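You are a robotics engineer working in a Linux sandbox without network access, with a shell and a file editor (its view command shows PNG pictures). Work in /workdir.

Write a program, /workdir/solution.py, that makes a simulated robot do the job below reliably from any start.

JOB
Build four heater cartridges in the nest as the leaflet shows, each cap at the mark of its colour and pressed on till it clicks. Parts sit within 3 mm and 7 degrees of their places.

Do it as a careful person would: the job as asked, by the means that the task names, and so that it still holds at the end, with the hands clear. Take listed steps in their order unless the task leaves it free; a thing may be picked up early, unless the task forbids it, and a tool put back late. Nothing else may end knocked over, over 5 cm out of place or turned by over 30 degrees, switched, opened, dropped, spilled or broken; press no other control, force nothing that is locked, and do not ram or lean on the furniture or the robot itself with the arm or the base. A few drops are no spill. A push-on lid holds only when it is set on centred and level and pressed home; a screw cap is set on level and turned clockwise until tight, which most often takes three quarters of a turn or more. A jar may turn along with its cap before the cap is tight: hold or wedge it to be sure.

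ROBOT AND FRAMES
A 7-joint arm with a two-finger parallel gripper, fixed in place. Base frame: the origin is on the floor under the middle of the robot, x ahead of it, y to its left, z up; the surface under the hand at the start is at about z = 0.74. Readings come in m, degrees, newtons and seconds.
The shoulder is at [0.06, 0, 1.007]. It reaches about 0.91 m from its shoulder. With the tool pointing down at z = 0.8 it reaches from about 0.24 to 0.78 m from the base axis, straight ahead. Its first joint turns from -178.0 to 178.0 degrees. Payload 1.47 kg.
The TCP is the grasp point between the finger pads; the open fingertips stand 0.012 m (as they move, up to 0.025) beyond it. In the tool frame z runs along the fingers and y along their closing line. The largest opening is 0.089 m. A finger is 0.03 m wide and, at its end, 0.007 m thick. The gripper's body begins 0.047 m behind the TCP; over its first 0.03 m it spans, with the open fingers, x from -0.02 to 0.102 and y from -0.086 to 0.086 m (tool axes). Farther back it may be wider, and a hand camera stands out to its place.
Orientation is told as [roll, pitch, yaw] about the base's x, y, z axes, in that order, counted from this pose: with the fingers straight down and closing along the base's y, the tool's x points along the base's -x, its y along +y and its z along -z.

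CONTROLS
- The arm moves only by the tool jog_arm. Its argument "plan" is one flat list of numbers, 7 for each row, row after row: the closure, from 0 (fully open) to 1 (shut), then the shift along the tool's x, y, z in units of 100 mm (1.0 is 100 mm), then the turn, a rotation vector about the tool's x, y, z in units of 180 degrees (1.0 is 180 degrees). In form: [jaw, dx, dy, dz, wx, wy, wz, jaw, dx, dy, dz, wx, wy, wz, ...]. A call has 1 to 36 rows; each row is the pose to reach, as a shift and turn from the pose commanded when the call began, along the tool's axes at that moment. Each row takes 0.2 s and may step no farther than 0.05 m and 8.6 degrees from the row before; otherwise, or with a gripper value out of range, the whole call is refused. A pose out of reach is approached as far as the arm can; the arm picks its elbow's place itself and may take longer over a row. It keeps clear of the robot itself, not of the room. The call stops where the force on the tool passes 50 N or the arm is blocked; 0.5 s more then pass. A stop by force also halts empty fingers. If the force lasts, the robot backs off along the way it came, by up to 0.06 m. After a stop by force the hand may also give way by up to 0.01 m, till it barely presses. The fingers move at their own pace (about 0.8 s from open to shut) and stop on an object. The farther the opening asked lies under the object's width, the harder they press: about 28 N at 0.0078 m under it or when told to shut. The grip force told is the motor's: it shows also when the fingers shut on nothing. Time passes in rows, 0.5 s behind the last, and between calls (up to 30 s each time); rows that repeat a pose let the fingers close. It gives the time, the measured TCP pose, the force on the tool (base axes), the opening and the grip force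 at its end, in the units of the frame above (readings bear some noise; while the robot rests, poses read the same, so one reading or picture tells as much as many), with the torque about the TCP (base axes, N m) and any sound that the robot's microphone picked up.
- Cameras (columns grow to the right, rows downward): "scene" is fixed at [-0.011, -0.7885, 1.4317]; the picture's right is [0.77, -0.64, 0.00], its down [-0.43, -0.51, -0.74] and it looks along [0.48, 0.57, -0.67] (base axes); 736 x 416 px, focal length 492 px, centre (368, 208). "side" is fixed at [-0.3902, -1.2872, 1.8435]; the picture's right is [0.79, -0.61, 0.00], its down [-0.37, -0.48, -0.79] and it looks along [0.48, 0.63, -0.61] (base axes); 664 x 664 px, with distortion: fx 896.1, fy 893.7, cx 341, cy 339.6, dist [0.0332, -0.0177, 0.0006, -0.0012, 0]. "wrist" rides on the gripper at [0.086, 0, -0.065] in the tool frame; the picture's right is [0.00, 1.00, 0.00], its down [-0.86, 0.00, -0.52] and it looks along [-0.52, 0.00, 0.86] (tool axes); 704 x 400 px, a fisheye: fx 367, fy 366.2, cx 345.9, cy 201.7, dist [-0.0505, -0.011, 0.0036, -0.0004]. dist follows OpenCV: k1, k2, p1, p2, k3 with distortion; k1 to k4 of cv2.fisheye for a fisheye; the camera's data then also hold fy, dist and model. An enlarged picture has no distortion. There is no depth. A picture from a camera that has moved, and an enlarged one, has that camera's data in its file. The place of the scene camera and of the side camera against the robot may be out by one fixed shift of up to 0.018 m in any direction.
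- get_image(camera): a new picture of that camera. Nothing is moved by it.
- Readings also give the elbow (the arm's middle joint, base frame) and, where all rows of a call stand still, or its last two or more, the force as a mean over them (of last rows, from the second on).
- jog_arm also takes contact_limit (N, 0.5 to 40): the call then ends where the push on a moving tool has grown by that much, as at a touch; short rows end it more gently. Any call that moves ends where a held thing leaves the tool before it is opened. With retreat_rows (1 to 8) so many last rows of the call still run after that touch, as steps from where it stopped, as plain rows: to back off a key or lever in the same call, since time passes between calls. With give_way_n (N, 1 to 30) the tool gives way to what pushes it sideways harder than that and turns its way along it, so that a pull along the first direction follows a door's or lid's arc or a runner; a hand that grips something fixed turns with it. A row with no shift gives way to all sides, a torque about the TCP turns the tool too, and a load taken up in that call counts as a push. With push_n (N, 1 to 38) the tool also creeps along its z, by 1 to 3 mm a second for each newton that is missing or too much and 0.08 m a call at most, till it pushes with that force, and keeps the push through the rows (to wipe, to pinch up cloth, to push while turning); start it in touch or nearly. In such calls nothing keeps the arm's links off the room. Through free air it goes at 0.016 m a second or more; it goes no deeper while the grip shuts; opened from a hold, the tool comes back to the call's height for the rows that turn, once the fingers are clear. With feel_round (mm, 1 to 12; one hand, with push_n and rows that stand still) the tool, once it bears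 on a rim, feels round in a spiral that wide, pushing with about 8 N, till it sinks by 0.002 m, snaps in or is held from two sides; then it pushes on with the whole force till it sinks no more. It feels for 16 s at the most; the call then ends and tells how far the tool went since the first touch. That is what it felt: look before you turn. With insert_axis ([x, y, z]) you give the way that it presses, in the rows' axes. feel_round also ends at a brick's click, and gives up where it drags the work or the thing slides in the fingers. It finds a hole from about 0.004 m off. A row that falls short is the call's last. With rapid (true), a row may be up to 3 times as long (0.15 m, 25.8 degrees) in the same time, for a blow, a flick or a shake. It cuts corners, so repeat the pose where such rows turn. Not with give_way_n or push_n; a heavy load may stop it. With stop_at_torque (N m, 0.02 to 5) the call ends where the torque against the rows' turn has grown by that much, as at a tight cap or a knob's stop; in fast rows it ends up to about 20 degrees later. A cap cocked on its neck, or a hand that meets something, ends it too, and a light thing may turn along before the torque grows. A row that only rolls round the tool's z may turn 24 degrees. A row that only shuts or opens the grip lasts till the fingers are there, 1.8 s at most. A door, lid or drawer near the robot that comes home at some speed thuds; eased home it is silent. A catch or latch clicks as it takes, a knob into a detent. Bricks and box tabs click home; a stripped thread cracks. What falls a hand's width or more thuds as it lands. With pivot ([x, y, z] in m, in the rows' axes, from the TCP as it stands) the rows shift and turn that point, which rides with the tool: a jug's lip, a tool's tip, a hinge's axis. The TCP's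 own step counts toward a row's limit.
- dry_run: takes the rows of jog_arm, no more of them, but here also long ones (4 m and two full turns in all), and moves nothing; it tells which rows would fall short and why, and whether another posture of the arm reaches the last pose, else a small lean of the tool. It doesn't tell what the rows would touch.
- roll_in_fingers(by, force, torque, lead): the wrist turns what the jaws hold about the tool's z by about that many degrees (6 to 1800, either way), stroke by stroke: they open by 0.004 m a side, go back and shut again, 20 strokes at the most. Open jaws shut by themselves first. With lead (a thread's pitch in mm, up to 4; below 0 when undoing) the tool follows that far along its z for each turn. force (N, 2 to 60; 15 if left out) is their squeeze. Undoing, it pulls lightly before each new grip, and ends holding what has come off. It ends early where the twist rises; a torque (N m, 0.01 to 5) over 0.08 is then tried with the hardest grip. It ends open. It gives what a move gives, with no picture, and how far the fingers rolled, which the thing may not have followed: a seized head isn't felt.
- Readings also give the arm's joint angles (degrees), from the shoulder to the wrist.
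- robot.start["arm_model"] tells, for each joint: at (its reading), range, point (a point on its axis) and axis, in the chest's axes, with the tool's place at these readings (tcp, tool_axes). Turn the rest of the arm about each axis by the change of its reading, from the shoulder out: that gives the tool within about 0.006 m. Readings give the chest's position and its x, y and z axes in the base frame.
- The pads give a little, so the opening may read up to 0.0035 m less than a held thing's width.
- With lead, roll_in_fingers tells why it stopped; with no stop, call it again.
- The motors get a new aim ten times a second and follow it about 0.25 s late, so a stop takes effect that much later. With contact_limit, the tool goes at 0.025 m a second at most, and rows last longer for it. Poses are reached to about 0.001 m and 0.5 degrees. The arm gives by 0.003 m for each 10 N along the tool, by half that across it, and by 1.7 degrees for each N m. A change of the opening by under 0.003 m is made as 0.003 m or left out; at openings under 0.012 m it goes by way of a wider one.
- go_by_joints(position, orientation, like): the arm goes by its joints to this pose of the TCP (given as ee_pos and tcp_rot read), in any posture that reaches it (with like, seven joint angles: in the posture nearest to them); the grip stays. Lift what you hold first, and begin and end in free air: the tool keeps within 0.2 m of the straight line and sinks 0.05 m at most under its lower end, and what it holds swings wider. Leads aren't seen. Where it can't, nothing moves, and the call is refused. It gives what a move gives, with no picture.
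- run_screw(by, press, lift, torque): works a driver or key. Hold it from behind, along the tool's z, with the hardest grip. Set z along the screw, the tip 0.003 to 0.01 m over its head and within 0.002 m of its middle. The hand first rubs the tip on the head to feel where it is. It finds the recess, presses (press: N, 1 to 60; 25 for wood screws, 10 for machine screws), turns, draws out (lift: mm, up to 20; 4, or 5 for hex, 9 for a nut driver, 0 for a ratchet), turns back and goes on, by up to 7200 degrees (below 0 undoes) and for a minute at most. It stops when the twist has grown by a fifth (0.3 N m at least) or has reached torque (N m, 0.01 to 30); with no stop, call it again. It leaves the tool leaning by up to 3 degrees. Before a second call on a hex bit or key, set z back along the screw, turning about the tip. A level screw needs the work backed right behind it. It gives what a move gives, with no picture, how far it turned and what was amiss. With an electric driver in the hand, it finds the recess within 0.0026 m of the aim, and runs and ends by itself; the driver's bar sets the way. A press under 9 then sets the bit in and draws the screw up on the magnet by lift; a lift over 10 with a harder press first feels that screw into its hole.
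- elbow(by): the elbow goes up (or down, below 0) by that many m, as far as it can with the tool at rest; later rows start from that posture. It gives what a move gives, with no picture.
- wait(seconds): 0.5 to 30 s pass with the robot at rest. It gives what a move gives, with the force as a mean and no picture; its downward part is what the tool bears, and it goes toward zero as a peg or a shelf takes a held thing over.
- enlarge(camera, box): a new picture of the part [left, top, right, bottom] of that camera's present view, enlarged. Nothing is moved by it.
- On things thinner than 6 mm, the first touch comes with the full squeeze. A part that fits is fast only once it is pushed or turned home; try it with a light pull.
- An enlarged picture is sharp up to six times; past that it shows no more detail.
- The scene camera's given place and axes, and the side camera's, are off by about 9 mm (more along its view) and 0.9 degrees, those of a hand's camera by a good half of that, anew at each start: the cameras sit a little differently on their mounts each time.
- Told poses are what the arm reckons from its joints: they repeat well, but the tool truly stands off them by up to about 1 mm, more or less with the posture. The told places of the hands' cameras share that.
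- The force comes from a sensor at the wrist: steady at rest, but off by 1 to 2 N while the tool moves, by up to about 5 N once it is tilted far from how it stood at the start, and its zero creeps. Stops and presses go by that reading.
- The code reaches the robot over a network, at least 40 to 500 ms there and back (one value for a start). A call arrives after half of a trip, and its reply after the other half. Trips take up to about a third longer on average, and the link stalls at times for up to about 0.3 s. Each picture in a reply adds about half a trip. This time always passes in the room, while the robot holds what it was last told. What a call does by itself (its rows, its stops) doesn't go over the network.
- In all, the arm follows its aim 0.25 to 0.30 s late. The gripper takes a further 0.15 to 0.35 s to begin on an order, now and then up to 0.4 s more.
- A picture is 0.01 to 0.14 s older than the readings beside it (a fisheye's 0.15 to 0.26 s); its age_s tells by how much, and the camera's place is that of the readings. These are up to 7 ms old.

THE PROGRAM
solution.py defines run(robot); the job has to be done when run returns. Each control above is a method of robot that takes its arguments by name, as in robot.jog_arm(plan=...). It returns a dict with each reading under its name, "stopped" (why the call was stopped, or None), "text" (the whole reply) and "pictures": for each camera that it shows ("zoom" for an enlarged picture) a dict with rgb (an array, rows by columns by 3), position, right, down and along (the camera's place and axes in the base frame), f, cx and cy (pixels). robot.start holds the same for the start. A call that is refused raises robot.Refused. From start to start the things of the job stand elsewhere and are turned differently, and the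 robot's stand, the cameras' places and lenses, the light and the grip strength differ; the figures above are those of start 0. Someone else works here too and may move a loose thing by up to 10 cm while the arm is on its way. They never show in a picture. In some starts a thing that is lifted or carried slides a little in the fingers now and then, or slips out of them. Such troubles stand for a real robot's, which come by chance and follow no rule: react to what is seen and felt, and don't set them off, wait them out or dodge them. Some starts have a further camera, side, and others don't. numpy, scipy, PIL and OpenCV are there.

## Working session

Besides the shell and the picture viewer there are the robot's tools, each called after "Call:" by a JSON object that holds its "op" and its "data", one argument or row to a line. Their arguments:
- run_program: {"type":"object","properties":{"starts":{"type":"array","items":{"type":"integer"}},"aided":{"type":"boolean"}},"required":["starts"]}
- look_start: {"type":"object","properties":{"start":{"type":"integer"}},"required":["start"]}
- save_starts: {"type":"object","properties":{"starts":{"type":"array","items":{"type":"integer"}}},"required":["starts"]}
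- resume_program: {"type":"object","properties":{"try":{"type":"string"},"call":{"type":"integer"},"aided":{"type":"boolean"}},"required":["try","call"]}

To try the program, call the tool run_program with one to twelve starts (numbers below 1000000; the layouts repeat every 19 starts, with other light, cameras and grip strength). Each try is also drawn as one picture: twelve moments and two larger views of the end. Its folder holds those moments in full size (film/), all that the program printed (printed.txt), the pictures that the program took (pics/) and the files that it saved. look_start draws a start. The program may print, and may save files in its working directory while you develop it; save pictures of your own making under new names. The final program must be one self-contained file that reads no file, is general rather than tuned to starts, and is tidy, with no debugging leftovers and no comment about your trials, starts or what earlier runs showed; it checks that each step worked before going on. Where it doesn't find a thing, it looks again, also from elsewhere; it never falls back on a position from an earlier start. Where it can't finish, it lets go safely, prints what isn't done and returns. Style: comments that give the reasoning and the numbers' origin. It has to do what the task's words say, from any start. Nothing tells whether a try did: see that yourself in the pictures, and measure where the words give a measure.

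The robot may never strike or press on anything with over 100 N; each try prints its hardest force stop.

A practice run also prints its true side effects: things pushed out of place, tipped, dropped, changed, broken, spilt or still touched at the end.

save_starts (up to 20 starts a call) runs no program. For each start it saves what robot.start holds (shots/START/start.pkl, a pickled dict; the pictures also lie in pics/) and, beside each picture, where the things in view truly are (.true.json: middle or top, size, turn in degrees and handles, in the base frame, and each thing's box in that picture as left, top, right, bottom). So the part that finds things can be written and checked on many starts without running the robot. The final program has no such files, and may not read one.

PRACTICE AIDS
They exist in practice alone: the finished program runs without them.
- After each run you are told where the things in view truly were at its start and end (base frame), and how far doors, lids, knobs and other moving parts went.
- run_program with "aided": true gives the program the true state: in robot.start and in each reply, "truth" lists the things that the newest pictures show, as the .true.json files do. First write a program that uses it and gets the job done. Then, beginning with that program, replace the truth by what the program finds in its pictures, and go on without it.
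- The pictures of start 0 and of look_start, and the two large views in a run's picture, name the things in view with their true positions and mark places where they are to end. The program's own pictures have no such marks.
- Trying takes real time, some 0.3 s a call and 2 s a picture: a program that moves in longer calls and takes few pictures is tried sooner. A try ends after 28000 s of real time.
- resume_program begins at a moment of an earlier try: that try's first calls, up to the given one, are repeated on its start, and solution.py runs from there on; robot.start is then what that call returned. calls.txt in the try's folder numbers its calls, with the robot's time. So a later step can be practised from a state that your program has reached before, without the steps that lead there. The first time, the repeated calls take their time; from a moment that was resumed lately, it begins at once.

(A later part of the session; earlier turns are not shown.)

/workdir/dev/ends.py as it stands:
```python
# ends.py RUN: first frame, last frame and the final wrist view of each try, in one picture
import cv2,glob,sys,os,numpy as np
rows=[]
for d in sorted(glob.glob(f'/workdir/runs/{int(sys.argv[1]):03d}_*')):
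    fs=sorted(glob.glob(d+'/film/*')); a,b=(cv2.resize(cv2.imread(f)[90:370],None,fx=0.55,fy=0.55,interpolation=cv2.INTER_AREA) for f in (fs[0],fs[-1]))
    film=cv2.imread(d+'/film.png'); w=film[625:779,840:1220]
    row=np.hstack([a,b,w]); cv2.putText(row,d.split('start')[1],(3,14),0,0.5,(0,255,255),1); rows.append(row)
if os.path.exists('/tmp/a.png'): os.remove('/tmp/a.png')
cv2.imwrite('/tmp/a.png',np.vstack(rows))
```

Call:
{"op": "run_program", "data": {
  "starts": [5000,5001,5007,5009,5010,5017]
}}

```text
start 5000: the program ran to its end; ended at 1126 s after 733 calls; force stops 0; side effects: none; picture: runs/041_start5000/film.png
truly, at the start (base frame, m): large shell middle [0.443, 0.326, 0.775], turned -93.0 degrees; large wick middle [0.367, 0.33, 0.766], turned -93.0 degrees; large unit middle [0.691, -0.358, 0.75], turned 158.0 degrees; brass contact middle [0.276, -0.244, 0.75], turned -92.0 degrees; large shell middle [0.443, 0.272, 0.775], turned -93.0 degrees; large wick middle [0.36, 0.276, 0.766], turned -93.0 degrees; large unit middle [0.447, -0.544, 0.75], turned -132.0 degrees; brass contact middle [0.267, -0.298, 0.75], turned -92.0 degrees; large shell middle [0.434, 0.218, 0.775], turned -93.0 degrees; large wick middle [0.355, 0.222, 0.766], turned -93.0 degrees; large unit middle [0.292, 0.006, 0.75], turned -52.0 degrees; brass contact middle [0.27, -0.352, 0.75], turned -92.0 degrees; large shell middle [0.437, 0.164, 0.775], turned -93.0 degrees; large wick middle [0.359, 0.168, 0.766], turned -93.0 degrees; large unit middle [0.606, -0.325, 0.75], turned 54.0 degrees; brass contact middle [0.269, -0.406, 0.75], turned -92.0 degrees
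truly, at the end (base frame, m): large shell middle [0.443, -0.001, 0.777], turned -135.0 degrees; large wick middle [0.443, 0.058, 0.77], turned -128.0 degrees; large unit middle [0.443, -0.001, 0.792], turned 43.0 degrees; brass contact middle [0.443, -0.059, 0.817], turned -51.0 degrees; large shell middle [0.443, 0.057, 0.777], turned -124.0 degrees; large wick middle [0.444, -0.001, 0.77], turned -141.0 degrees; large unit middle [0.443, 0.058, 0.792], turned -124.0 degrees; brass contact middle [0.443, -0.117, 0.817], turned -54.0 degrees; large shell middle [0.443, -0.059, 0.777], turned -133.0 degrees; large wick middle [0.444, -0.059, 0.77], turned 167.0 degrees; large unit middle [0.443, -0.059, 0.792], turned 167.0 degrees; brass contact middle [0.443, -0.001, 0.817], turned -34.0 degrees; large shell middle [0.443, -0.117, 0.777], turned -145.0 degrees; large wick middle [0.444, -0.117, 0.77], turned -150.0 degrees; large unit middle [0.443, -0.117, 0.792], turned -169.0 degrees; brass contact middle [0.443, 0.057, 0.817], turned -22.0 degrees
green unit: the unit is not in the fingers; looking again
All four cartridges are built.

start 5001: the program ran to its end; ended at 972 s after 715 calls; force stops 0; side effects: none; picture: runs/041_start5001/film.png
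truly, at the start (base frame, m): large shell middle [0.196, 0.724, 0.775], turned -27.0 degrees; large wick middle [0.162, 0.656, 0.766], turned -27.0 degrees; large unit middle [0.834, 0.306, 0.75], turned 97.0 degrees; brass contact middle [0.532, 0.165, 0.75], turned -50.0 degrees; large shell middle [0.246, 0.703, 0.775], turned -27.0 degrees; large wick middle [0.208, 0.628, 0.766], turned -27.0 degrees; large unit middle [0.852, 0.254, 0.75], turned 55.0 degrees; brass contact middle [0.56, 0.118, 0.75], turned -50.0 degrees; large shell middle [0.291, 0.673, 0.775], turned -27.0 degrees; large wick middle [0.256, 0.602, 0.766], turned -27.0 degrees; large unit middle [0.653, 0.373, 0.75], turned 82.0 degrees; brass contact middle [0.599, 0.08, 0.75], turned -50.0 degrees; large shell middle [0.342, 0.654, 0.775], turned -27.0 degrees; large wick middle [0.307, 0.584, 0.766], turned -27.0 degrees; large unit middle [0.571, 0.473, 0.75], turned 19.0 degrees; brass contact middle [0.634, 0.039, 0.75], turned -50.0 degrees
truly, at the end (base frame, m): large shell middle [0.414, 0.495, 0.777], turned -56.0 degrees; large wick middle [0.415, 0.496, 0.77], turned -75.0 degrees; large unit middle [0.455, 0.455, 0.792], turned 127.0 degrees; brass contact middle [0.537, 0.373, 0.817], turned -30.0 degrees; large shell middle [0.455, 0.455, 0.777], turned -53.0 degrees; large wick middle [0.455, 0.455, 0.77], turned -53.0 degrees; large unit middle [0.415, 0.496, 0.792], turned 79.0 degrees; brass contact middle [0.415, 0.496, 0.817], turned -11.0 degrees; large shell middle [0.538, 0.372, 0.777], turned -56.0 degrees; large wick middle [0.496, 0.414, 0.77], turned -66.0 degrees; large unit middle [0.537, 0.373, 0.792], turned 124.0 degrees; brass contact middle [0.496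, 0.413, 0.817], turned -23.0 degrees; large shell middle [0.496, 0.414, 0.777], turned -56.0 degrees; large wick middle [0.537, 0.373, 0.77], turned -61.0 degrees; large unit middle [0.496, 0.414, 0.792], turned 124.0 degrees; brass contact middle [0.455, 0.455, 0.817], turned 2.0 degrees
All four cartridges are built.

start 5007: the program ran to its end; ended at 1211 s after 736 calls; force stops 0; side effects: none; picture: runs/041_start5007/film.png
truly, at the start (base frame, m): large shell middle [0.164, 0.498, 0.775], turned -33.0 degrees; large wick middle [0.122, 0.434, 0.766], turned -33.0 degrees; large unit middle [0.787, -0.101, 0.75], turned 95.0 degrees; brass contact middle [0.512, 0.097, 0.75], turned -60.0 degrees; large shell middle [0.211, 0.472, 0.775], turned -33.0 degrees; large wick middle [0.165, 0.401, 0.766], turned -33.0 degrees; large unit middle [0.546, 0.273, 0.771], turned -126.0 degrees; brass contact middle [0.533, 0.046, 0.75], turned -60.0 degrees; large shell middle [0.252, 0.436, 0.775], turned -33.0 degrees; large wick middle [0.21, 0.37, 0.766], turned -33.0 degrees; large unit middle [0.535, 0.376, 0.75], turned 93.0 degrees; brass contact middle [0.564, 0.002, 0.75], turned -60.0 degrees; large shell middle [0.301, 0.412, 0.775], turned -33.0 degrees; large wick middle [0.259, 0.347, 0.766], turned -33.0 degrees; large unit middle [0.843, -0.004, 0.75], turned -1.0 degrees; brass contact middle [0.591, -0.045, 0.75], turned -60.0 degrees
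truly, at the end (base frame, m): large shell middle [0.414, 0.354, 0.777], turned -61.0 degrees; large wick middle [0.456, 0.312, 0.77], turned -68.0 degrees; large unit middle [0.456, 0.313, 0.792], turned 138.0 degrees; brass contact middle [0.456, 0.313, 0.817], turned -31.0 degrees; large shell middle [0.496, 0.272, 0.777], turned -81.0 degrees; large wick middle [0.415, 0.354, 0.77], turned -51.0 degrees; large unit middle [0.537, 0.231, 0.792], turned 44.0 degrees; brass contact middle [0.496, 0.272, 0.817], turned -40.0 degrees; large shell middle [0.456, 0.313, 0.777], turned -64.0 degrees; large wick middle [0.496, 0.273, 0.77], turned -76.0 degrees; large unit middle [0.496, 0.272, 0.792], turned 9.0 degrees; brass contact middle [0.537, 0.231, 0.817], turned -31.0 degrees; large shell middle [0.538, 0.231, 0.777], turned -23.0 degrees; large wick middle [0.537, 0.231, 0.77], turned -66.0 degrees; large unit middle [0.415, 0.354, 0.792], turned 64.0 degrees; brass contact middle [0.414, 0.354, 0.817], turned -10.0 degrees
green cap: the cap is no longer where it was seen; looking again
All four cartridges are built.

start 5009: the program ran to its end; ended at 961 s after 629 calls; force stops 0; side effects: none; picture: runs/041_start5009/film.png
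truly, at the start (base frame, m): large shell middle [0.228, 0.552, 0.775], turned -42.0 degrees; large wick middle [0.177, 0.495, 0.766], turned -42.0 degrees; large unit middle [0.415, 0.194, 0.75], turned 87.0 degrees; brass contact middle [0.612, -0.036, 0.75], turned -40.0 degrees; large shell middle [0.27, 0.518, 0.775], turned -42.0 degrees; large wick middle [0.214, 0.456, 0.766], turned -42.0 degrees; large unit middle [0.637, 0.196, 0.75], turned 38.0 degrees; brass contact middle [0.649, -0.076, 0.75], turned -40.0 degrees; large shell middle [0.306, 0.477, 0.775], turned -42.0 degrees; large wick middle [0.253, 0.418, 0.766], turned -42.0 degrees; large unit middle [0.438, 0.089, 0.75], turned -57.0 degrees; brass contact middle [0.694, -0.107, 0.75], turned -40.0 degrees; large shell middle [0.35, 0.446, 0.775], turned -42.0 degrees; large wick middle [0.298, 0.387, 0.766], turned -42.0 degrees; large unit middle [0.568, 0.336, 0.75], turned -159.0 degrees; brass contact middle [0.736, -0.141, 0.75], turned -40.0 degrees
truly, at the end (base frame, m): large shell middle [0.45, 0.318, 0.777], turned -74.0 degrees; large wick middle [0.45, 0.318, 0.77], turned -87.0 degrees; large unit middle [0.573, 0.195, 0.792], turned -153.0 degrees; brass contact middle [0.532, 0.236, 0.817], turned -8.0 degrees; large shell middle [0.532, 0.236, 0.777], turned -81.0 degrees; large wick middle [0.491, 0.277, 0.77], turned -76.0 degrees; large unit middle [0.45, 0.319, 0.792], turned 152.0 degrees; brass contact middle [0.573, 0.195, 0.817], turned -10.0 degrees; large shell middle [0.491, 0.277, 0.777], turned -72.0 degrees; large wick middle [0.532, 0.236, 0.77], turned -75.0 degrees; large unit middle [0.532, 0.236, 0.792], turned 135.0 degrees; brass contact middle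 [0.491, 0.277, 0.817], turned 0.0 degrees; large shell middle [0.573, 0.195, 0.777], turned -83.0 degrees; large wick middle [0.573, 0.195, 0.77], turned -86.0 degrees; large unit middle [0.491, 0.278, 0.792], turned 107.0 degrees; brass contact middle [0.45, 0.318, 0.817], turned 9.0 degrees
All four cartridges are built.

start 5010: the program ran to its end; ended at 1053 s after 699 calls; force stops 0; side effects: none; picture: runs/041_start5010/film.png
truly, at the start (base frame, m): large shell middle [0.433, 0.169, 0.775], turned -84.0 degrees; large wick middle [0.357, 0.161, 0.766], turned -84.0 degrees; large unit middle [0.586, -0.038, 0.75], turned -104.0 degrees; brass contact middle [0.321, -0.379, 0.75], turned -87.0 degrees; large shell middle [0.442, 0.116, 0.775], turned -84.0 degrees; large wick middle [0.358, 0.107, 0.766], turned -84.0 degrees; large unit middle [0.495, -0.449, 0.75], turned 31.0 degrees; brass contact middle [0.316, -0.434, 0.75], turned -87.0 degrees; large shell middle [0.44, 0.061, 0.775], turned -84.0 degrees; large wick middle [0.362, 0.053, 0.766], turned -84.0 degrees; large unit middle [0.551, -0.284, 0.75], turned -46.0 degrees; brass contact middle [0.324, -0.487, 0.75], turned -87.0 degrees; large shell middle [0.452, 0.008, 0.775], turned -84.0 degrees; large wick middle [0.375, 0.0, 0.766], turned -84.0 degrees; large unit middle [0.655, -0.506, 0.75], turned 85.0 degrees; brass contact middle [0.328, -0.541, 0.75], turned -87.0 degrees
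truly, at the end (base frame, m): large shell middle [0.493, -0.209, 0.777], turned -133.0 degrees; large wick middle [0.493, -0.268, 0.77], turned -138.0 degrees; large unit middle [0.493, -0.209, 0.792], turned 78.0 degrees; brass contact middle [0.493, -0.093, 0.817], turned -37.0 degrees; large shell middle [0.493, -0.267, 0.777], turned -134.0 degrees; large wick middle [0.493, -0.151, 0.77], turned -129.0 degrees; large unit middle [0.493, -0.268, 0.792], turned 159.0 degrees; brass contact middle [0.493, -0.151, 0.817], turned -52.0 degrees; large shell middle [0.493, -0.151, 0.777], turned -115.0 degrees; large wick middle [0.493, -0.093, 0.77], turned -108.0 degrees; large unit middle [0.493, -0.151, 0.792], turned 49.0 degrees; brass contact middle [0.493, -0.209, 0.817], turned -60.0 degrees; large shell middle [0.493, -0.093, 0.777], turned -90.0 degrees; large wick middle [0.494, -0.209, 0.77], turned -109.0 degrees; large unit middle [0.493, -0.093, 0.792], turned 143.0 degrees; brass contact middle [0.493, -0.268, 0.817], turned -58.0 degrees
All four cartridges are built.

start 5017: the program ran to its end; ended at 978 s after 723 calls; force stops 0; side effects: none; picture: runs/041_start5017/film.png
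truly, at the start (base frame, m): large shell middle [0.219, 0.612, 0.775], turned -58.0 degrees; large wick middle [0.154, 0.572, 0.766], turned -58.0 degrees; large unit middle [0.451, 0.423, 0.75], turned -60.0 degrees; brass contact middle [0.505, 0.045, 0.75], turned -31.0 degrees; large shell middle [0.25, 0.568, 0.775], turned -58.0 degrees; large wick middle [0.179, 0.524, 0.766], turned -58.0 degrees; large unit middle [0.65, 0.317, 0.75], turned -144.0 degrees; brass contact middle [0.547, 0.011, 0.75], turned -31.0 degrees; large shell middle [0.272, 0.518, 0.775], turned -58.0 degrees; large wick middle [0.205, 0.477, 0.766], turned -58.0 degrees; large unit middle [0.571, 0.383, 0.75], turned 139.0 degrees; brass contact middle [0.596, -0.012, 0.75], turned -31.0 degrees; large shell middle [0.306, 0.475, 0.775], turned -58.0 degrees; large wick middle [0.239, 0.434, 0.766], turned -58.0 degrees; large unit middle [0.577, 0.257, 0.75], turned 58.0 degrees; brass contact middle [0.643, -0.039, 0.75], turned -31.0 degrees
truly, at the end (base frame, m): large shell middle [0.379, 0.389, 0.777], turned -89.0 degrees; large wick middle [0.379, 0.389, 0.77], turned -83.0 degrees; large unit middle [0.42, 0.348, 0.792], turned 123.0 degrees; brass contact middle [0.42, 0.348, 0.817], turned -1.0 degrees; large shell middle [0.42, 0.348, 0.777], turned -98.0 degrees; large wick middle [0.461, 0.307, 0.77], turned -88.0 degrees; large unit middle [0.461, 0.308, 0.792], turned 164.0 degrees; brass contact middle [0.461, 0.308, 0.817], turned 9.0 degrees; large shell middle [0.502, 0.266, 0.777], turned -99.0 degrees; large unit middle [0.502, 0.266, 0.792], turned -140.0 degrees; brass contact middle [0.502, 0.266, 0.817], turned -2.0 degrees; large shell middle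 [0.461, 0.307, 0.777], turned -81.0 degrees; large unit middle [0.379, 0.389, 0.792], turned 108.0 degrees; brass contact middle [0.379, 0.389, 0.817], turned 19.0 degrees; red cap middle [0.379, 0.389, 0.808], turned 4.0 degrees; yellow cap middle [0.42, 0.348, 0.808], turned 11.0 degrees
yellow cap: the cap is no longer where it was seen; looking again
All four cartridges are built.
```

```bash
cd /workdir && python3 dev/ends.py 41 && ls runs/041_start5017 && ls runs/041_start5017/film | head -30
```

```text
calls.txt
film
film.png
pics
printed.txt
solution.py
00_0s.png
01_33s.png
02_59s.png
03_125s.png
04_176s.png
05_246s.png
06_305s.png
07_422s.png
08_582s.png
09_756s.png
10_840s.png
11_978s.png
```

View /tmp/a.png

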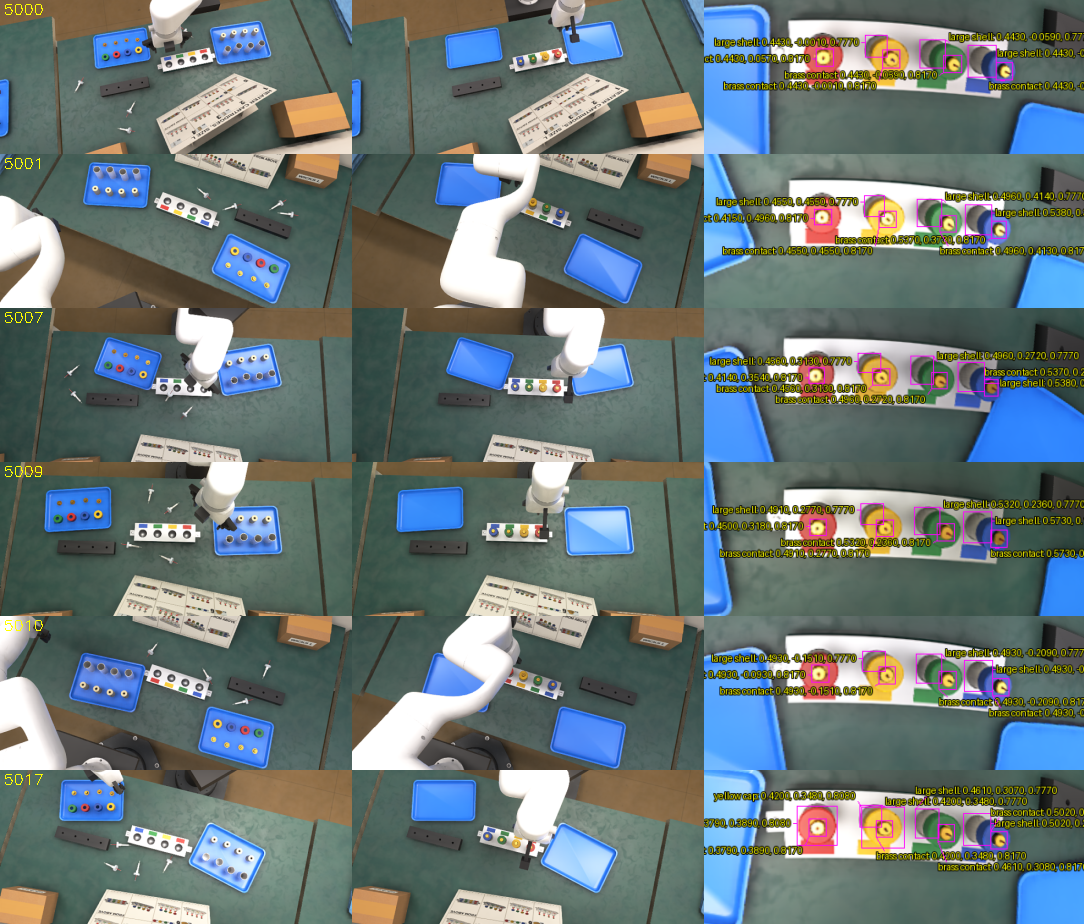

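View /workdir/runs/041_start5017/film.png

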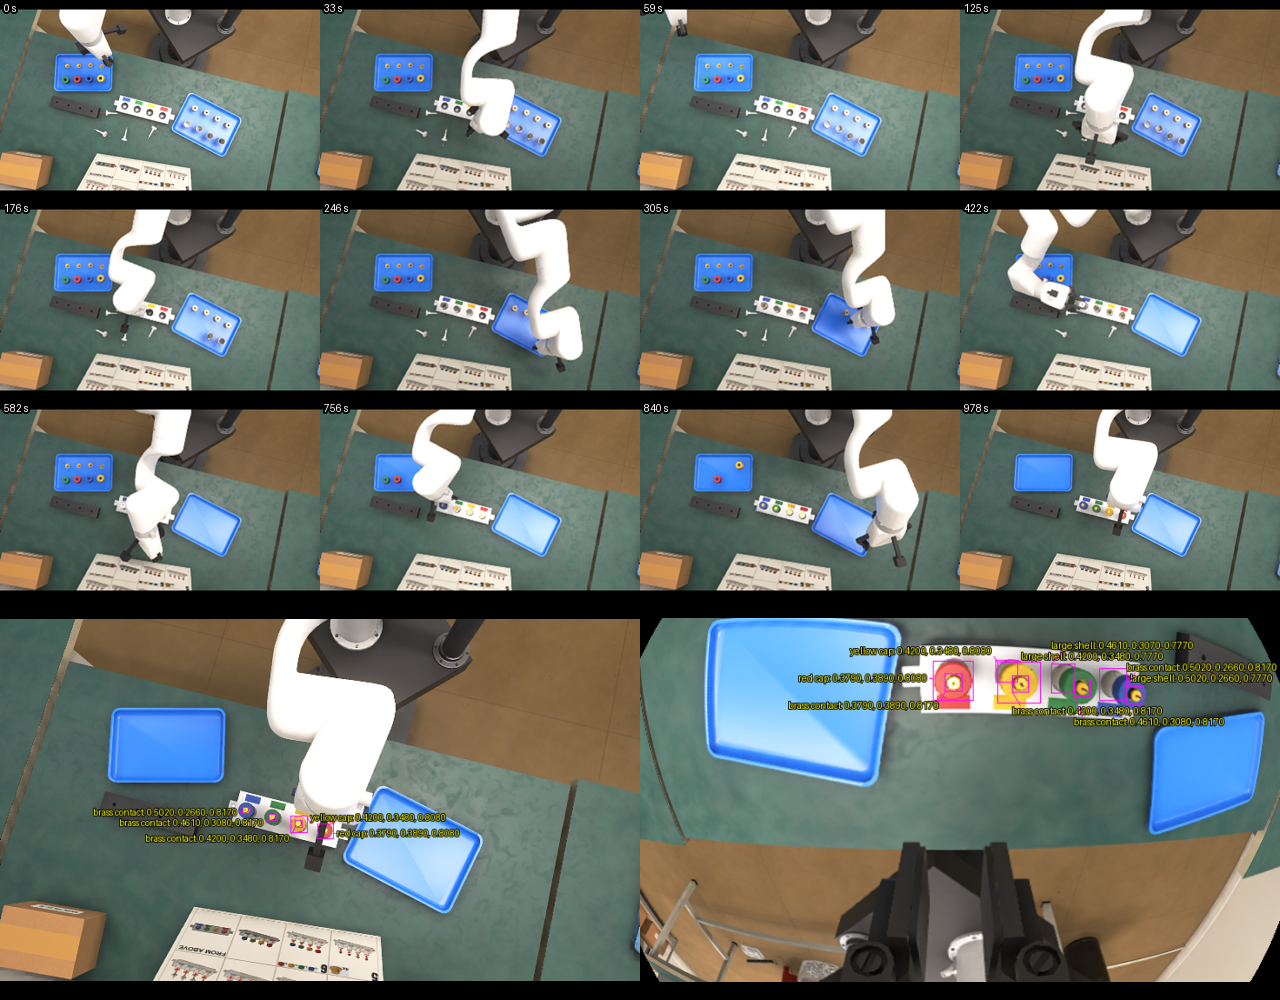

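```bash
cd /workdir && cat runs/041_start5017/calls.txt | awk '{print substr($0,1,110)}' | grep -n -E "get_image|enlarge" | sed -n 40,90p; ls runs/041_start5017/pics | head -5; ls runs/041_start5017/pics | wc -l
```

```text
149:149 209.7 s enlarge
158:158 221.8 s enlarge
162:162 226.8 s enlarge
167:167 233.4 s enlarge
171:171 238.8 s enlarge
180:180 252.2 s enlarge
184:184 257.1 s enlarge
189:189 263.7 s enlarge
194:194 270.5 s enlarge
203:203 284.1 s enlarge
207:207 289.3 s enlarge
212:212 295.7 s enlarge
221:221 306.7 s enlarge
230:230 318.3 s enlarge
234:234 323.5 s enlarge
239:239 329.4 s enlarge
244:244 335.3 s enlarge
253:253 347.1 s enlarge
257:257 352.2 s enlarge
262:262 358.2 s enlarge
271:271 368.9 s enlarge
280:280 381.4 s enlarge
284:284 386.4 s enlarge
289:289 392.3 s enlarge
294:294 400.1 s enlarge
303:303 416.2 s enlarge
307:307 422.3 s enlarge
314:314 433.0 s enlarge
319:319 440.5 s enlarge
330:330 458.0 s enlarge
334:334 463.2 s enlarge
341:341 473.5 s enlarge
350:350 485.9 s enlarge
364:364 508.3 s enlarge
367:367 511.9 s enlarge
376:376 525.5 s enlarge
387:387 542.3 s enlarge
391:391 547.7 s enlarge
398:398 558.1 s enlarge
407:407 570.2 s enlarge
418:418 587.8 s enlarge
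422:422 593.2 s enlarge
429:429 603.9 s enlarge
434:434 612.1 s enlarge
443:443 623.7 s enlarge
447:447 628.7 s enlarge
452:452 635.1 s enlarge
457:457 640.8 s enlarge
466:466 653.8 s enlarge
470:470 658.9 s enlarge
475:475 664.8 s enlarge
000_scene.json
000_scene.png
000_side.json
000_side.png
000_wrist.json
272
```

```bash
cd /workdir && ls runs/041_start5017/pics | grep png | tr '\n' ' ' | head -c 2500; cat dev/ends.py | head -30
```

```text
000_scene.png 000_side.png 000_wrist.png 002_wrist.png 006_wrist.png 009_wrist.png 013_wrist.png 016_wrist.png 020_wrist.png 024_wrist.png 028_wrist.png 031_wrist.png 035_wrist.png 041_wrist.png 044_wrist.png 048_wrist.png 051_wrist.png 055_wrist.png 058_wrist.png 062_wrist.png 065_wrist.png 069_wrist.png 072_wrist.png 076_wrist.png 080_zoom.png 083_zoom.png 087_zoom.png 090_zoom.png 094_zoom.png 097_zoom.png 101_zoom.png 104_zoom.png 109_zoom.png 120_zoom.png 124_zoom.png 130_zoom.png 134_zoom.png 145_zoom.png 151_zoom.png 158_zoom.png 163_zoom.png 168_zoom.png 174_zoom.png 184_zoom.png 188_zoom.png 194_zoom.png 198_zoom.png 208_zoom.png 212_zoom.png 218_zoom.png 223_zoom.png 233_zoom.png 238_zoom.png 243_zoom.png 253_zoom.png 262_zoom.png 267_zoom.png 272_zoom.png 277_zoom.png 287_zoom.png 291_zoom.png 296_zoom.png 306_zoom.png 316_zoom.png 320_zoom.png 325_zoom.png 331_zoom.png 340_zoom.png 345_zoom.png 352_zoom.png 357_zoom.png 371_zoom.png 375_zoom.png 383_zoom.png 392_zoom.png 407_zoom.png 410_zoom.png 420_zoom.png 433_zoom.png 437_zoom.png 445_zoom.png 454_zoom.png 468_zoom.png 472_zoom.png 479_zoom.png 484_zoom.png 494_zoom.png 498_zoom.png 503_zoom.png 508_zoom.png 518_zoom.png 522_zoom.png 527_zoom.png 532_zoom.png 542_zoom.png 546_zoom.png 551_zoom.png 556_zoom.png 565_zoom.png 570_zoom.png 575_zoom.png 580_zoom.png 589_zoom.png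 593_zoom.png 598_zoom.png 611_zoom.png 616_zoom.png 625_zoom.png 630_zoom.png 635_zoom.png 649_zoom.png 654_zoom.png 659_zoom.png 663_wrist.png 667_wrist.png 670_wrist.png 673_wrist.png 677_wrist.png 680_wrist.png 683_wrist.png 686_wrist.png 689_wrist.png 692_wrist.png 695_wrist.png 698_zoom.png 701_zoom.png 707_zoom.png 716_zoom.png 720_zoom.png 725_zoom.png 739_zoom.png 745_zoom.png 754_zoom.png 758_zoom.png 763_zoom.png 775_zoom.png # ends.py RUN: first frame, last frame and the final wrist view of each try, in one picture
import cv2,glob,sys,os,numpy as np
rows=[]
for d in sorted(glob.glob(f'/workdir/runs/{int(sys.argv[1]):03d}_*')):
    fs=sorted(glob.glob(d+'/film/*')); a,b=(cv2.resize(cv2.imread(f)[90:370],None,fx=0.55,fy=0.55,interpolation=cv2.INTER_AREA) for f in (fs[0],fs[-1]))
    film=cv2.imread(d+'/film.png'); w=film[625:779,840:1220]
    row=np.hstack([a,b,w]); cv2.putText(row,d.split('start')[1],(3,14),0,0.5,(0,255,255),1); rows.append(row)
if os.path.exists('/tmp/a.png'): os.remove('/tmp/a.png')
cv2.imwrite('/tmp/a.png',np.vstack(rows))
```

```bash
cd /workdir && python3 - <<'E'
import cv2,numpy as np,os
d='runs/041_start5017/pics/'
names=['208','233','238','262','267','287','291','316','320','352','357','383']
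ims=[]
for n in names:
    im=cv2.resize(cv2.imread(d+n+'_zoom.png'),(280,280),interpolation=cv2.INTER_AREA); cv2.putText(im,n,(3,14),0,0.5,(0,255,255),1); ims.append(im)
os.remove('/tmp/a.png')
cv2.imwrite('/tmp/a.png',np.vstack([np.hstack(ims[i:i+4]) for i in (0,4,8)]))
E
```

```text
(no output)
```

View /tmp/a.png

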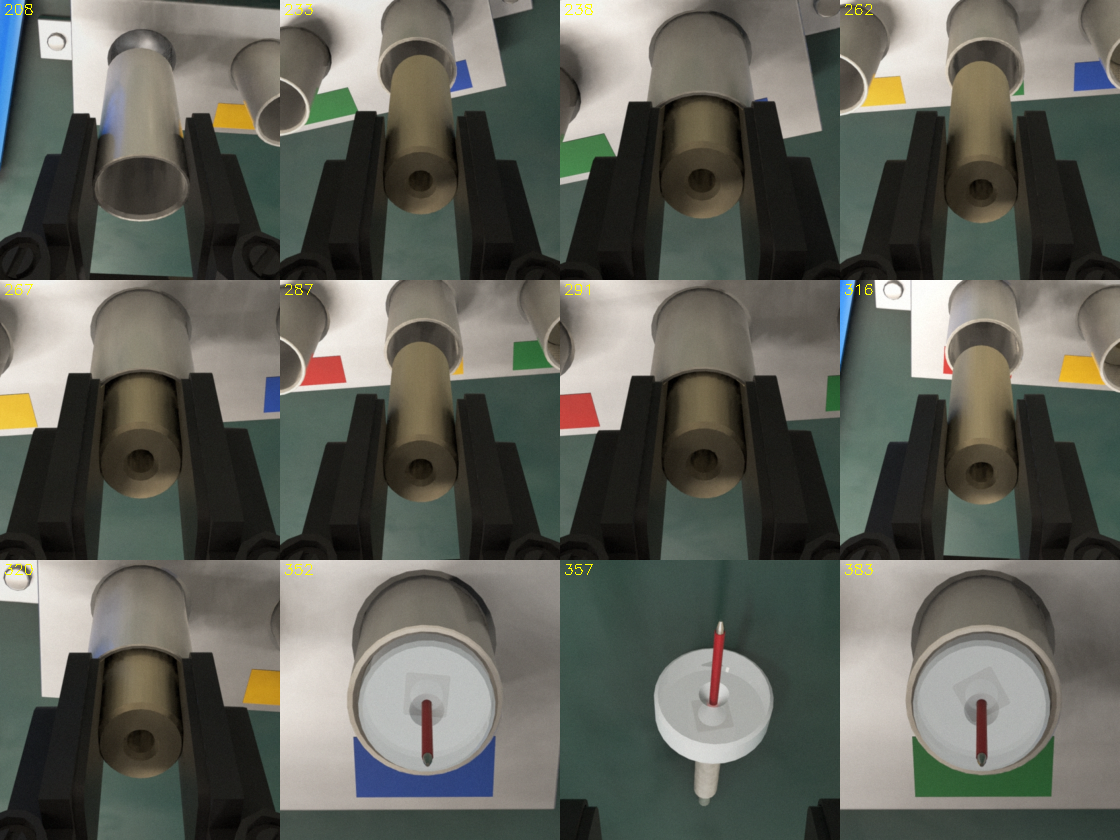

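```bash
cd /workdir && md5sum solution.py && python3 -c "print([n%19 for n in (5018,6001,7002,80003,91234,777777)])"
```

```text
9d4137d1468ce600e4c0bcf64f18d186  solution.py
[2, 16, 10, 13, 15, 12]
```

Call:
{"op": "run_program", "data": {
  "starts": [5018,6001,7002,80003,91234,777777]
}}

```text
start 5018: the program ran to its end; ended at 883 s after 668 calls; force stops 0; side effects: none; picture: runs/042_start5018/film.png
truly, at the start (base frame, m): large shell middle [0.517, 0.352, 0.775], turned -62.0 degrees; large wick middle [0.45, 0.315, 0.766], turned -62.0 degrees; large unit middle [0.316, -0.1, 0.75], turned 9.0 degrees; brass contact middle [0.37, -0.336, 0.75], turned -101.0 degrees; large shell middle [0.545, 0.306, 0.775], turned -62.0 degrees; large wick middle [0.472, 0.266, 0.766], turned -62.0 degrees; large unit middle [0.596, -0.097, 0.75], turned -145.0 degrees; brass contact middle [0.352, -0.388, 0.75], turned -101.0 degrees; large shell middle [0.565, 0.255, 0.775], turned -62.0 degrees; large wick middle [0.496, 0.217, 0.766], turned -62.0 degrees; large unit middle [0.599, -0.196, 0.75], turned 60.0 degrees; brass contact middle [0.346, -0.441, 0.75], turned -101.0 degrees; large shell middle [0.596, 0.21, 0.775], turned -62.0 degrees; large wick middle [0.527, 0.173, 0.766], turned -62.0 degrees; large unit middle [0.661, -0.462, 0.75], turned -159.0 degrees; brass contact middle [0.336, -0.495, 0.75], turned -101.0 degrees
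truly, at the end (base frame, m): large shell middle [0.493, 0.007, 0.777], turned -102.0 degrees; large wick middle [0.493, 0.007, 0.77], turned -112.0 degrees; large unit middle [0.493, 0.007, 0.792], turned 57.0 degrees; brass contact middle [0.493, 0.007, 0.817], turned -52.0 degrees; large shell middle [0.493, -0.051, 0.777], turned -100.0 degrees; large wick middle [0.493, -0.051, 0.77], turned -102.0 degrees; large unit middle [0.494, -0.051, 0.792], turned -30.0 degrees; brass contact middle [0.493, -0.167, 0.817], turned -71.0 degrees; large shell middle [0.493, -0.109, 0.777], turned -101.0 degrees; large wick middle [0.494, -0.109, 0.77], turned -101.0 degrees; large unit middle [0.493, -0.167, 0.792], turned 29.0 degrees; brass contact middle [0.493, -0.109, 0.817], turned -51.0 degrees; large shell middle [0.493, -0.168, 0.777], turned -101.0 degrees; large wick middle [0.493, -0.167, 0.77], turned -92.0 degrees; large unit middle [0.493, -0.109, 0.792], turned -106.0 degrees; brass contact middle [0.494, -0.05, 0.817], turned -47.0 degrees
All four cartridges are built.

start 6001: the program ran to its end; ended at 1992 s after 1129 calls; force stops 0; side effects: car contact3 on the floor; picture: runs/042_start6001/film.png
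truly, at the start (base frame, m): large shell middle [0.205, 0.595, 0.775], turned -16.0 degrees; large wick middle [0.184, 0.521, 0.766], turned -16.0 degrees; large unit middle [0.555, 0.365, 0.75], turned -158.0 degrees; brass contact middle [0.595, 0.063, 0.75], turned -41.0 degrees; large shell middle [0.258, 0.583, 0.775], turned -16.0 degrees; large wick middle [0.235, 0.503, 0.766], turned -16.0 degrees; large unit middle [0.51, 0.165, 0.75], turned 122.0 degrees; brass contact middle [0.631, 0.023, 0.75], turned -41.0 degrees; large shell middle [0.308, 0.562, 0.775], turned -16.0 degrees; large wick middle [0.287, 0.486, 0.766], turned -16.0 degrees; large unit middle [0.824, 0.273, 0.75], turned -86.0 degrees; brass contact middle [0.675, -0.009, 0.75], turned -41.0 degrees; large shell middle [0.362, 0.553, 0.775], turned -16.0 degrees; large wick middle [0.34, 0.478, 0.766], turned -16.0 degrees; large unit middle [0.67, 0.298, 0.75], turned -159.0 degrees; brass contact middle [0.717, -0.043, 0.75], turned -41.0 degrees
truly, at the end (base frame, m): large shell middle [0.45, 0.389, 0.777], turned -61.0 degrees; large wick middle [0.45, 0.389, 0.77], turned -60.0 degrees; large unit middle [0.532, 0.308, 0.792], turned 122.0 degrees; brass contact middle [0.572, 0.267, 0.817], turned -21.0 degrees; large shell middle [0.532, 0.307, 0.777], turned -50.0 degrees; large wick middle [0.491, 0.348, 0.77], turned -42.0 degrees; large unit middle [0.491, 0.348, 0.792], turned 30.0 degrees; brass contact middle [0.532, 0.308, 0.817], turned -10.0 degrees; large shell middle [0.573, 0.266, 0.777], turned -55.0 degrees; large wick middle [0.532, 0.308, 0.77], turned -44.0 degrees; large unit middle [0.45, 0.389, 0.792], turned -86.0 degrees; brass contact middle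 [0.491, 0.348, 0.817], turned 0.0 degrees; large shell middle [0.491, 0.348, 0.777], turned -37.0 degrees; large wick middle [0.573, 0.266, 0.77], turned -43.0 degrees; large unit middle [0.573, 0.266, 0.792], turned -146.0 degrees; brass contact middle [-0.009, -0.296, 0.008], turned 27.0 degrees
red contact: the contact is not in the fingers; looking again
red contact: the contact is not in the fingers; looking again
red contact: given up, as none is to be seen
Not done: the red cartridge lacks its contact, cap.

start 7002: the program ran to its end; ended at 1089 s after 746 calls; force stops 0; side effects: none; picture: runs/042_start7002/film.png
truly, at the start (base frame, m): large shell middle [0.164, 0.498, 0.775], turned -33.0 degrees; large wick middle [0.122, 0.434, 0.766], turned -33.0 degrees; large unit middle [0.787, -0.101, 0.75], turned 95.0 degrees; brass contact middle [0.512, 0.097, 0.75], turned -60.0 degrees; large shell middle [0.211, 0.472, 0.775], turned -33.0 degrees; large wick middle [0.165, 0.401, 0.766], turned -33.0 degrees; large unit middle [0.546, 0.273, 0.771], turned -126.0 degrees; brass contact middle [0.533, 0.046, 0.75], turned -60.0 degrees; large shell middle [0.252, 0.436, 0.775], turned -33.0 degrees; large wick middle [0.21, 0.37, 0.766], turned -33.0 degrees; large unit middle [0.535, 0.376, 0.75], turned 93.0 degrees; brass contact middle [0.564, 0.002, 0.75], turned -60.0 degrees; large shell middle [0.301, 0.412, 0.775], turned -33.0 degrees; large wick middle [0.259, 0.347, 0.766], turned -33.0 degrees; large unit middle [0.843, -0.004, 0.75], turned -1.0 degrees; brass contact middle [0.591, -0.045, 0.75], turned -60.0 degrees
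truly, at the end (base frame, m): large shell middle [0.414, 0.354, 0.777], turned -73.0 degrees; large wick middle [0.456, 0.313, 0.77], turned -68.0 degrees; large unit middle [0.414, 0.354, 0.792], turned 42.0 degrees; brass contact middle [0.456, 0.312, 0.817], turned -31.0 degrees; large shell middle [0.456, 0.313, 0.777], turned -62.0 degrees; large wick middle [0.496, 0.272, 0.77], turned -77.0 degrees; large unit middle [0.538, 0.23, 0.792], turned 48.0 degrees; brass contact middle [0.414, 0.354, 0.817], turned -30.0 degrees; large shell middle [0.538, 0.231, 0.777], turned -43.0 degrees; large wick middle [0.538, 0.23, 0.77], turned -88.0 degrees; large unit middle [0.496, 0.272, 0.792], turned 12.0 degrees; brass contact middle [0.538, 0.23, 0.817], turned -31.0 degrees; large shell middle [0.496, 0.272, 0.777], turned -72.0 degrees; large wick middle [0.415, 0.355, 0.77], turned -54.0 degrees; large unit middle [0.456, 0.312, 0.792], turned 117.0 degrees; brass contact middle [0.497, 0.272, 0.817], turned -29.0 degrees
green wick: the wick is no longer where it was seen; looking again
All four cartridges are built.

start 80003: the program ran to its end; ended at 920 s after 718 calls; force stops 0; side effects: none; picture: runs/042_start80003/film.png
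truly, at the start (base frame, m): large shell middle [0.433, 0.169, 0.775], turned -84.0 degrees; large wick middle [0.357, 0.161, 0.766], turned -84.0 degrees; large unit middle [0.586, -0.038, 0.75], turned -104.0 degrees; brass contact middle [0.321, -0.379, 0.75], turned -87.0 degrees; large shell middle [0.442, 0.116, 0.775], turned -84.0 degrees; large wick middle [0.358, 0.107, 0.766], turned -84.0 degrees; large unit middle [0.495, -0.449, 0.75], turned 31.0 degrees; brass contact middle [0.316, -0.434, 0.75], turned -87.0 degrees; large shell middle [0.44, 0.061, 0.775], turned -84.0 degrees; large wick middle [0.362, 0.053, 0.766], turned -84.0 degrees; large unit middle [0.551, -0.284, 0.75], turned -46.0 degrees; brass contact middle [0.324, -0.487, 0.75], turned -87.0 degrees; large shell middle [0.452, 0.008, 0.775], turned -84.0 degrees; large wick middle [0.375, 0.0, 0.766], turned -84.0 degrees; large unit middle [0.655, -0.506, 0.75], turned 85.0 degrees; brass contact middle [0.328, -0.541, 0.75], turned -87.0 degrees
truly, at the end (base frame, m): large shell middle [0.493, -0.151, 0.777], turned -123.0 degrees; large wick middle [0.493, -0.268, 0.77], turned -140.0 degrees; large unit middle [0.493, -0.093, 0.792], turned 29.0 degrees; brass contact middle [0.493, -0.267, 0.817], turned -57.0 degrees; large shell middle [0.493, -0.209, 0.777], turned -134.0 degrees; large wick middle [0.494, -0.209, 0.77], turned -137.0 degrees; large unit middle [0.493, -0.209, 0.792], turned -44.0 degrees; brass contact middle [0.493, -0.209, 0.817], turned -58.0 degrees; large shell middle [0.493, -0.267, 0.777], turned -124.0 degrees; large wick middle [0.493, -0.093, 0.77], turned -118.0 degrees; large unit middle [0.493, -0.151, 0.792], turned 52.0 degrees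; brass contact middle [0.493, -0.151, 0.817], turned -48.0 degrees; large shell middle [0.493, -0.093, 0.777], turned -93.0 degrees; large wick middle [0.493, -0.151, 0.77], turned -116.0 degrees; large unit middle [0.493, -0.268, 0.792], turned 75.0 degrees; brass contact middle [0.493, -0.093, 0.817], turned -38.0 degrees
yellow wick: the wick is no longer where it was seen; looking again
All four cartridges are built.

start 91234: the program ran to its end; ended at 885 s after 647 calls; force stops 0; side effects: none; picture: runs/042_start91234/film.png
truly, at the start (base frame, m): large shell middle [0.285, 0.539, 0.775], turned -66.0 degrees; large wick middle [0.214, 0.509, 0.766], turned -66.0 degrees; large unit middle [0.418, 0.078, 0.75], turned 79.0 degrees; brass contact middle [0.578, 0.014, 0.75], turned -39.0 degrees; large shell middle [0.309, 0.491, 0.775], turned -66.0 degrees; large wick middle [0.232, 0.458, 0.766], turned -66.0 degrees; large unit middle [0.653, 0.253, 0.75], turned -104.0 degrees; brass contact middle [0.615, -0.026, 0.75], turned -39.0 degrees; large shell middle [0.324, 0.439, 0.775], turned -66.0 degrees; large wick middle [0.252, 0.407, 0.766], turned -66.0 degrees; large unit middle [0.522, 0.12, 0.75], turned 170.0 degrees; brass contact middle [0.66, -0.057, 0.75], turned -39.0 degrees; large shell middle [0.351, 0.392, 0.775], turned -66.0 degrees; large wick middle [0.279, 0.36, 0.766], turned -66.0 degrees; large unit middle [0.883, -0.059, 0.75], turned 57.0 degrees; brass contact middle [0.702, -0.09, 0.75], turned -39.0 degrees
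truly, at the end (base frame, m): large shell middle [0.45, 0.318, 0.777], turned -97.0 degrees; large wick middle [0.45, 0.318, 0.77], turned -93.0 degrees; large unit middle [0.532, 0.236, 0.792], turned 129.0 degrees; brass contact middle [0.45, 0.318, 0.817], turned 4.0 degrees; large shell middle [0.491, 0.277, 0.777], turned -107.0 degrees; large wick middle [0.491, 0.277, 0.77], turned -103.0 degrees; large unit middle [0.573, 0.196, 0.792], turned -159.0 degrees; brass contact middle [0.491, 0.277, 0.817], turned -7.0 degrees; large shell middle [0.532, 0.237, 0.777], turned -96.0 degrees; large wick middle [0.573, 0.195, 0.77], turned -111.0 degrees; large unit middle [0.491, 0.277, 0.792], turned 28.0 degrees; brass contact middle [0.573, 0.196, 0.817], turned -12.0 degrees; large shell middle [0.573, 0.195, 0.777], turned -96.0 degrees; large wick middle [0.532, 0.237, 0.77], turned -107.0 degrees; large unit middle [0.45, 0.318, 0.792], turned 107.0 degrees; brass contact middle [0.532, 0.237, 0.817], turned -2.0 degrees
All four cartridges are built.

start 777777: the program ran to its end; ended at 978 s after 785 calls; force stops 0; side effects: none; picture: runs/042_start777777/film.png
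truly, at the start (base frame, m): large shell middle [0.228, 0.552, 0.775], turned -42.0 degrees; large wick middle [0.177, 0.495, 0.766], turned -42.0 degrees; large unit middle [0.415, 0.194, 0.75], turned 87.0 degrees; brass contact middle [0.612, -0.036, 0.75], turned -40.0 degrees; large shell middle [0.27, 0.518, 0.775], turned -42.0 degrees; large wick middle [0.214, 0.456, 0.766], turned -42.0 degrees; large unit middle [0.637, 0.197, 0.75], turned 38.0 degrees; brass contact middle [0.649, -0.076, 0.75], turned -40.0 degrees; large shell middle [0.306, 0.477, 0.775], turned -42.0 degrees; large wick middle [0.253, 0.419, 0.766], turned -42.0 degrees; large unit middle [0.438, 0.089, 0.75], turned -57.0 degrees; brass contact middle [0.694, -0.107, 0.75], turned -40.0 degrees; large shell middle [0.35, 0.446, 0.775], turned -42.0 degrees; large wick middle [0.298, 0.387, 0.766], turned -42.0 degrees; large unit middle [0.568, 0.336, 0.75], turned -159.0 degrees; brass contact middle [0.736, -0.141, 0.75], turned -40.0 degrees
truly, at the end (base frame, m): large shell middle [0.45, 0.319, 0.777], turned -65.0 degrees; large wick middle [0.572, 0.196, 0.77], turned -103.0 degrees; large unit middle [0.573, 0.196, 0.792], turned -161.0 degrees; brass contact middle [0.491, 0.278, 0.817], turned -58.0 degrees; large shell middle [0.532, 0.237, 0.777], turned -81.0 degrees; large wick middle [0.491, 0.277, 0.77], turned -74.0 degrees; large unit middle [0.45, 0.318, 0.792], turned 151.0 degrees; brass contact middle [0.532, 0.236, 0.817], turned -1.0 degrees; large shell middle [0.491, 0.278, 0.777], turned -72.0 degrees; large wick middle [0.532, 0.236, 0.77], turned -77.0 degrees; large unit middle [0.532, 0.237, 0.792], turned 120.0 degrees; brass contact middle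 [0.45, 0.319, 0.817], turned -82.0 degrees; large shell middle [0.573, 0.196, 0.777], turned -82.0 degrees; large wick middle [0.45, 0.318, 0.77], turned -67.0 degrees; large unit middle [0.491, 0.278, 0.792], turned 125.0 degrees; brass contact middle [0.573, 0.196, 0.817], turned -11.0 degrees
yellow contact: the contact is not in the fingers; looking again
red contact: the contact is not in the fingers; looking again
All four cartridges are built.
```

```bash
cd /workdir; python3 dev/ends.py 42; cat runs/042_start6001/printed.txt; awk '{print substr($0,1,140)}' runs/042_start6001/calls.txt | sed -n '1,3p'; grep -n -i -E "thud|left|stop" runs/042_start6001/calls.txt | head -20
```

```text
red contact: the contact is not in the fingers; looking again
red contact: the contact is not in the fingers; looking again
red contact: given up, as none is to be seen
Not done: the red cartridge lacks its contact, cap.
1 1.2 s wait
2 1.4 s get_image
3 4.4 s go_by_joints
```

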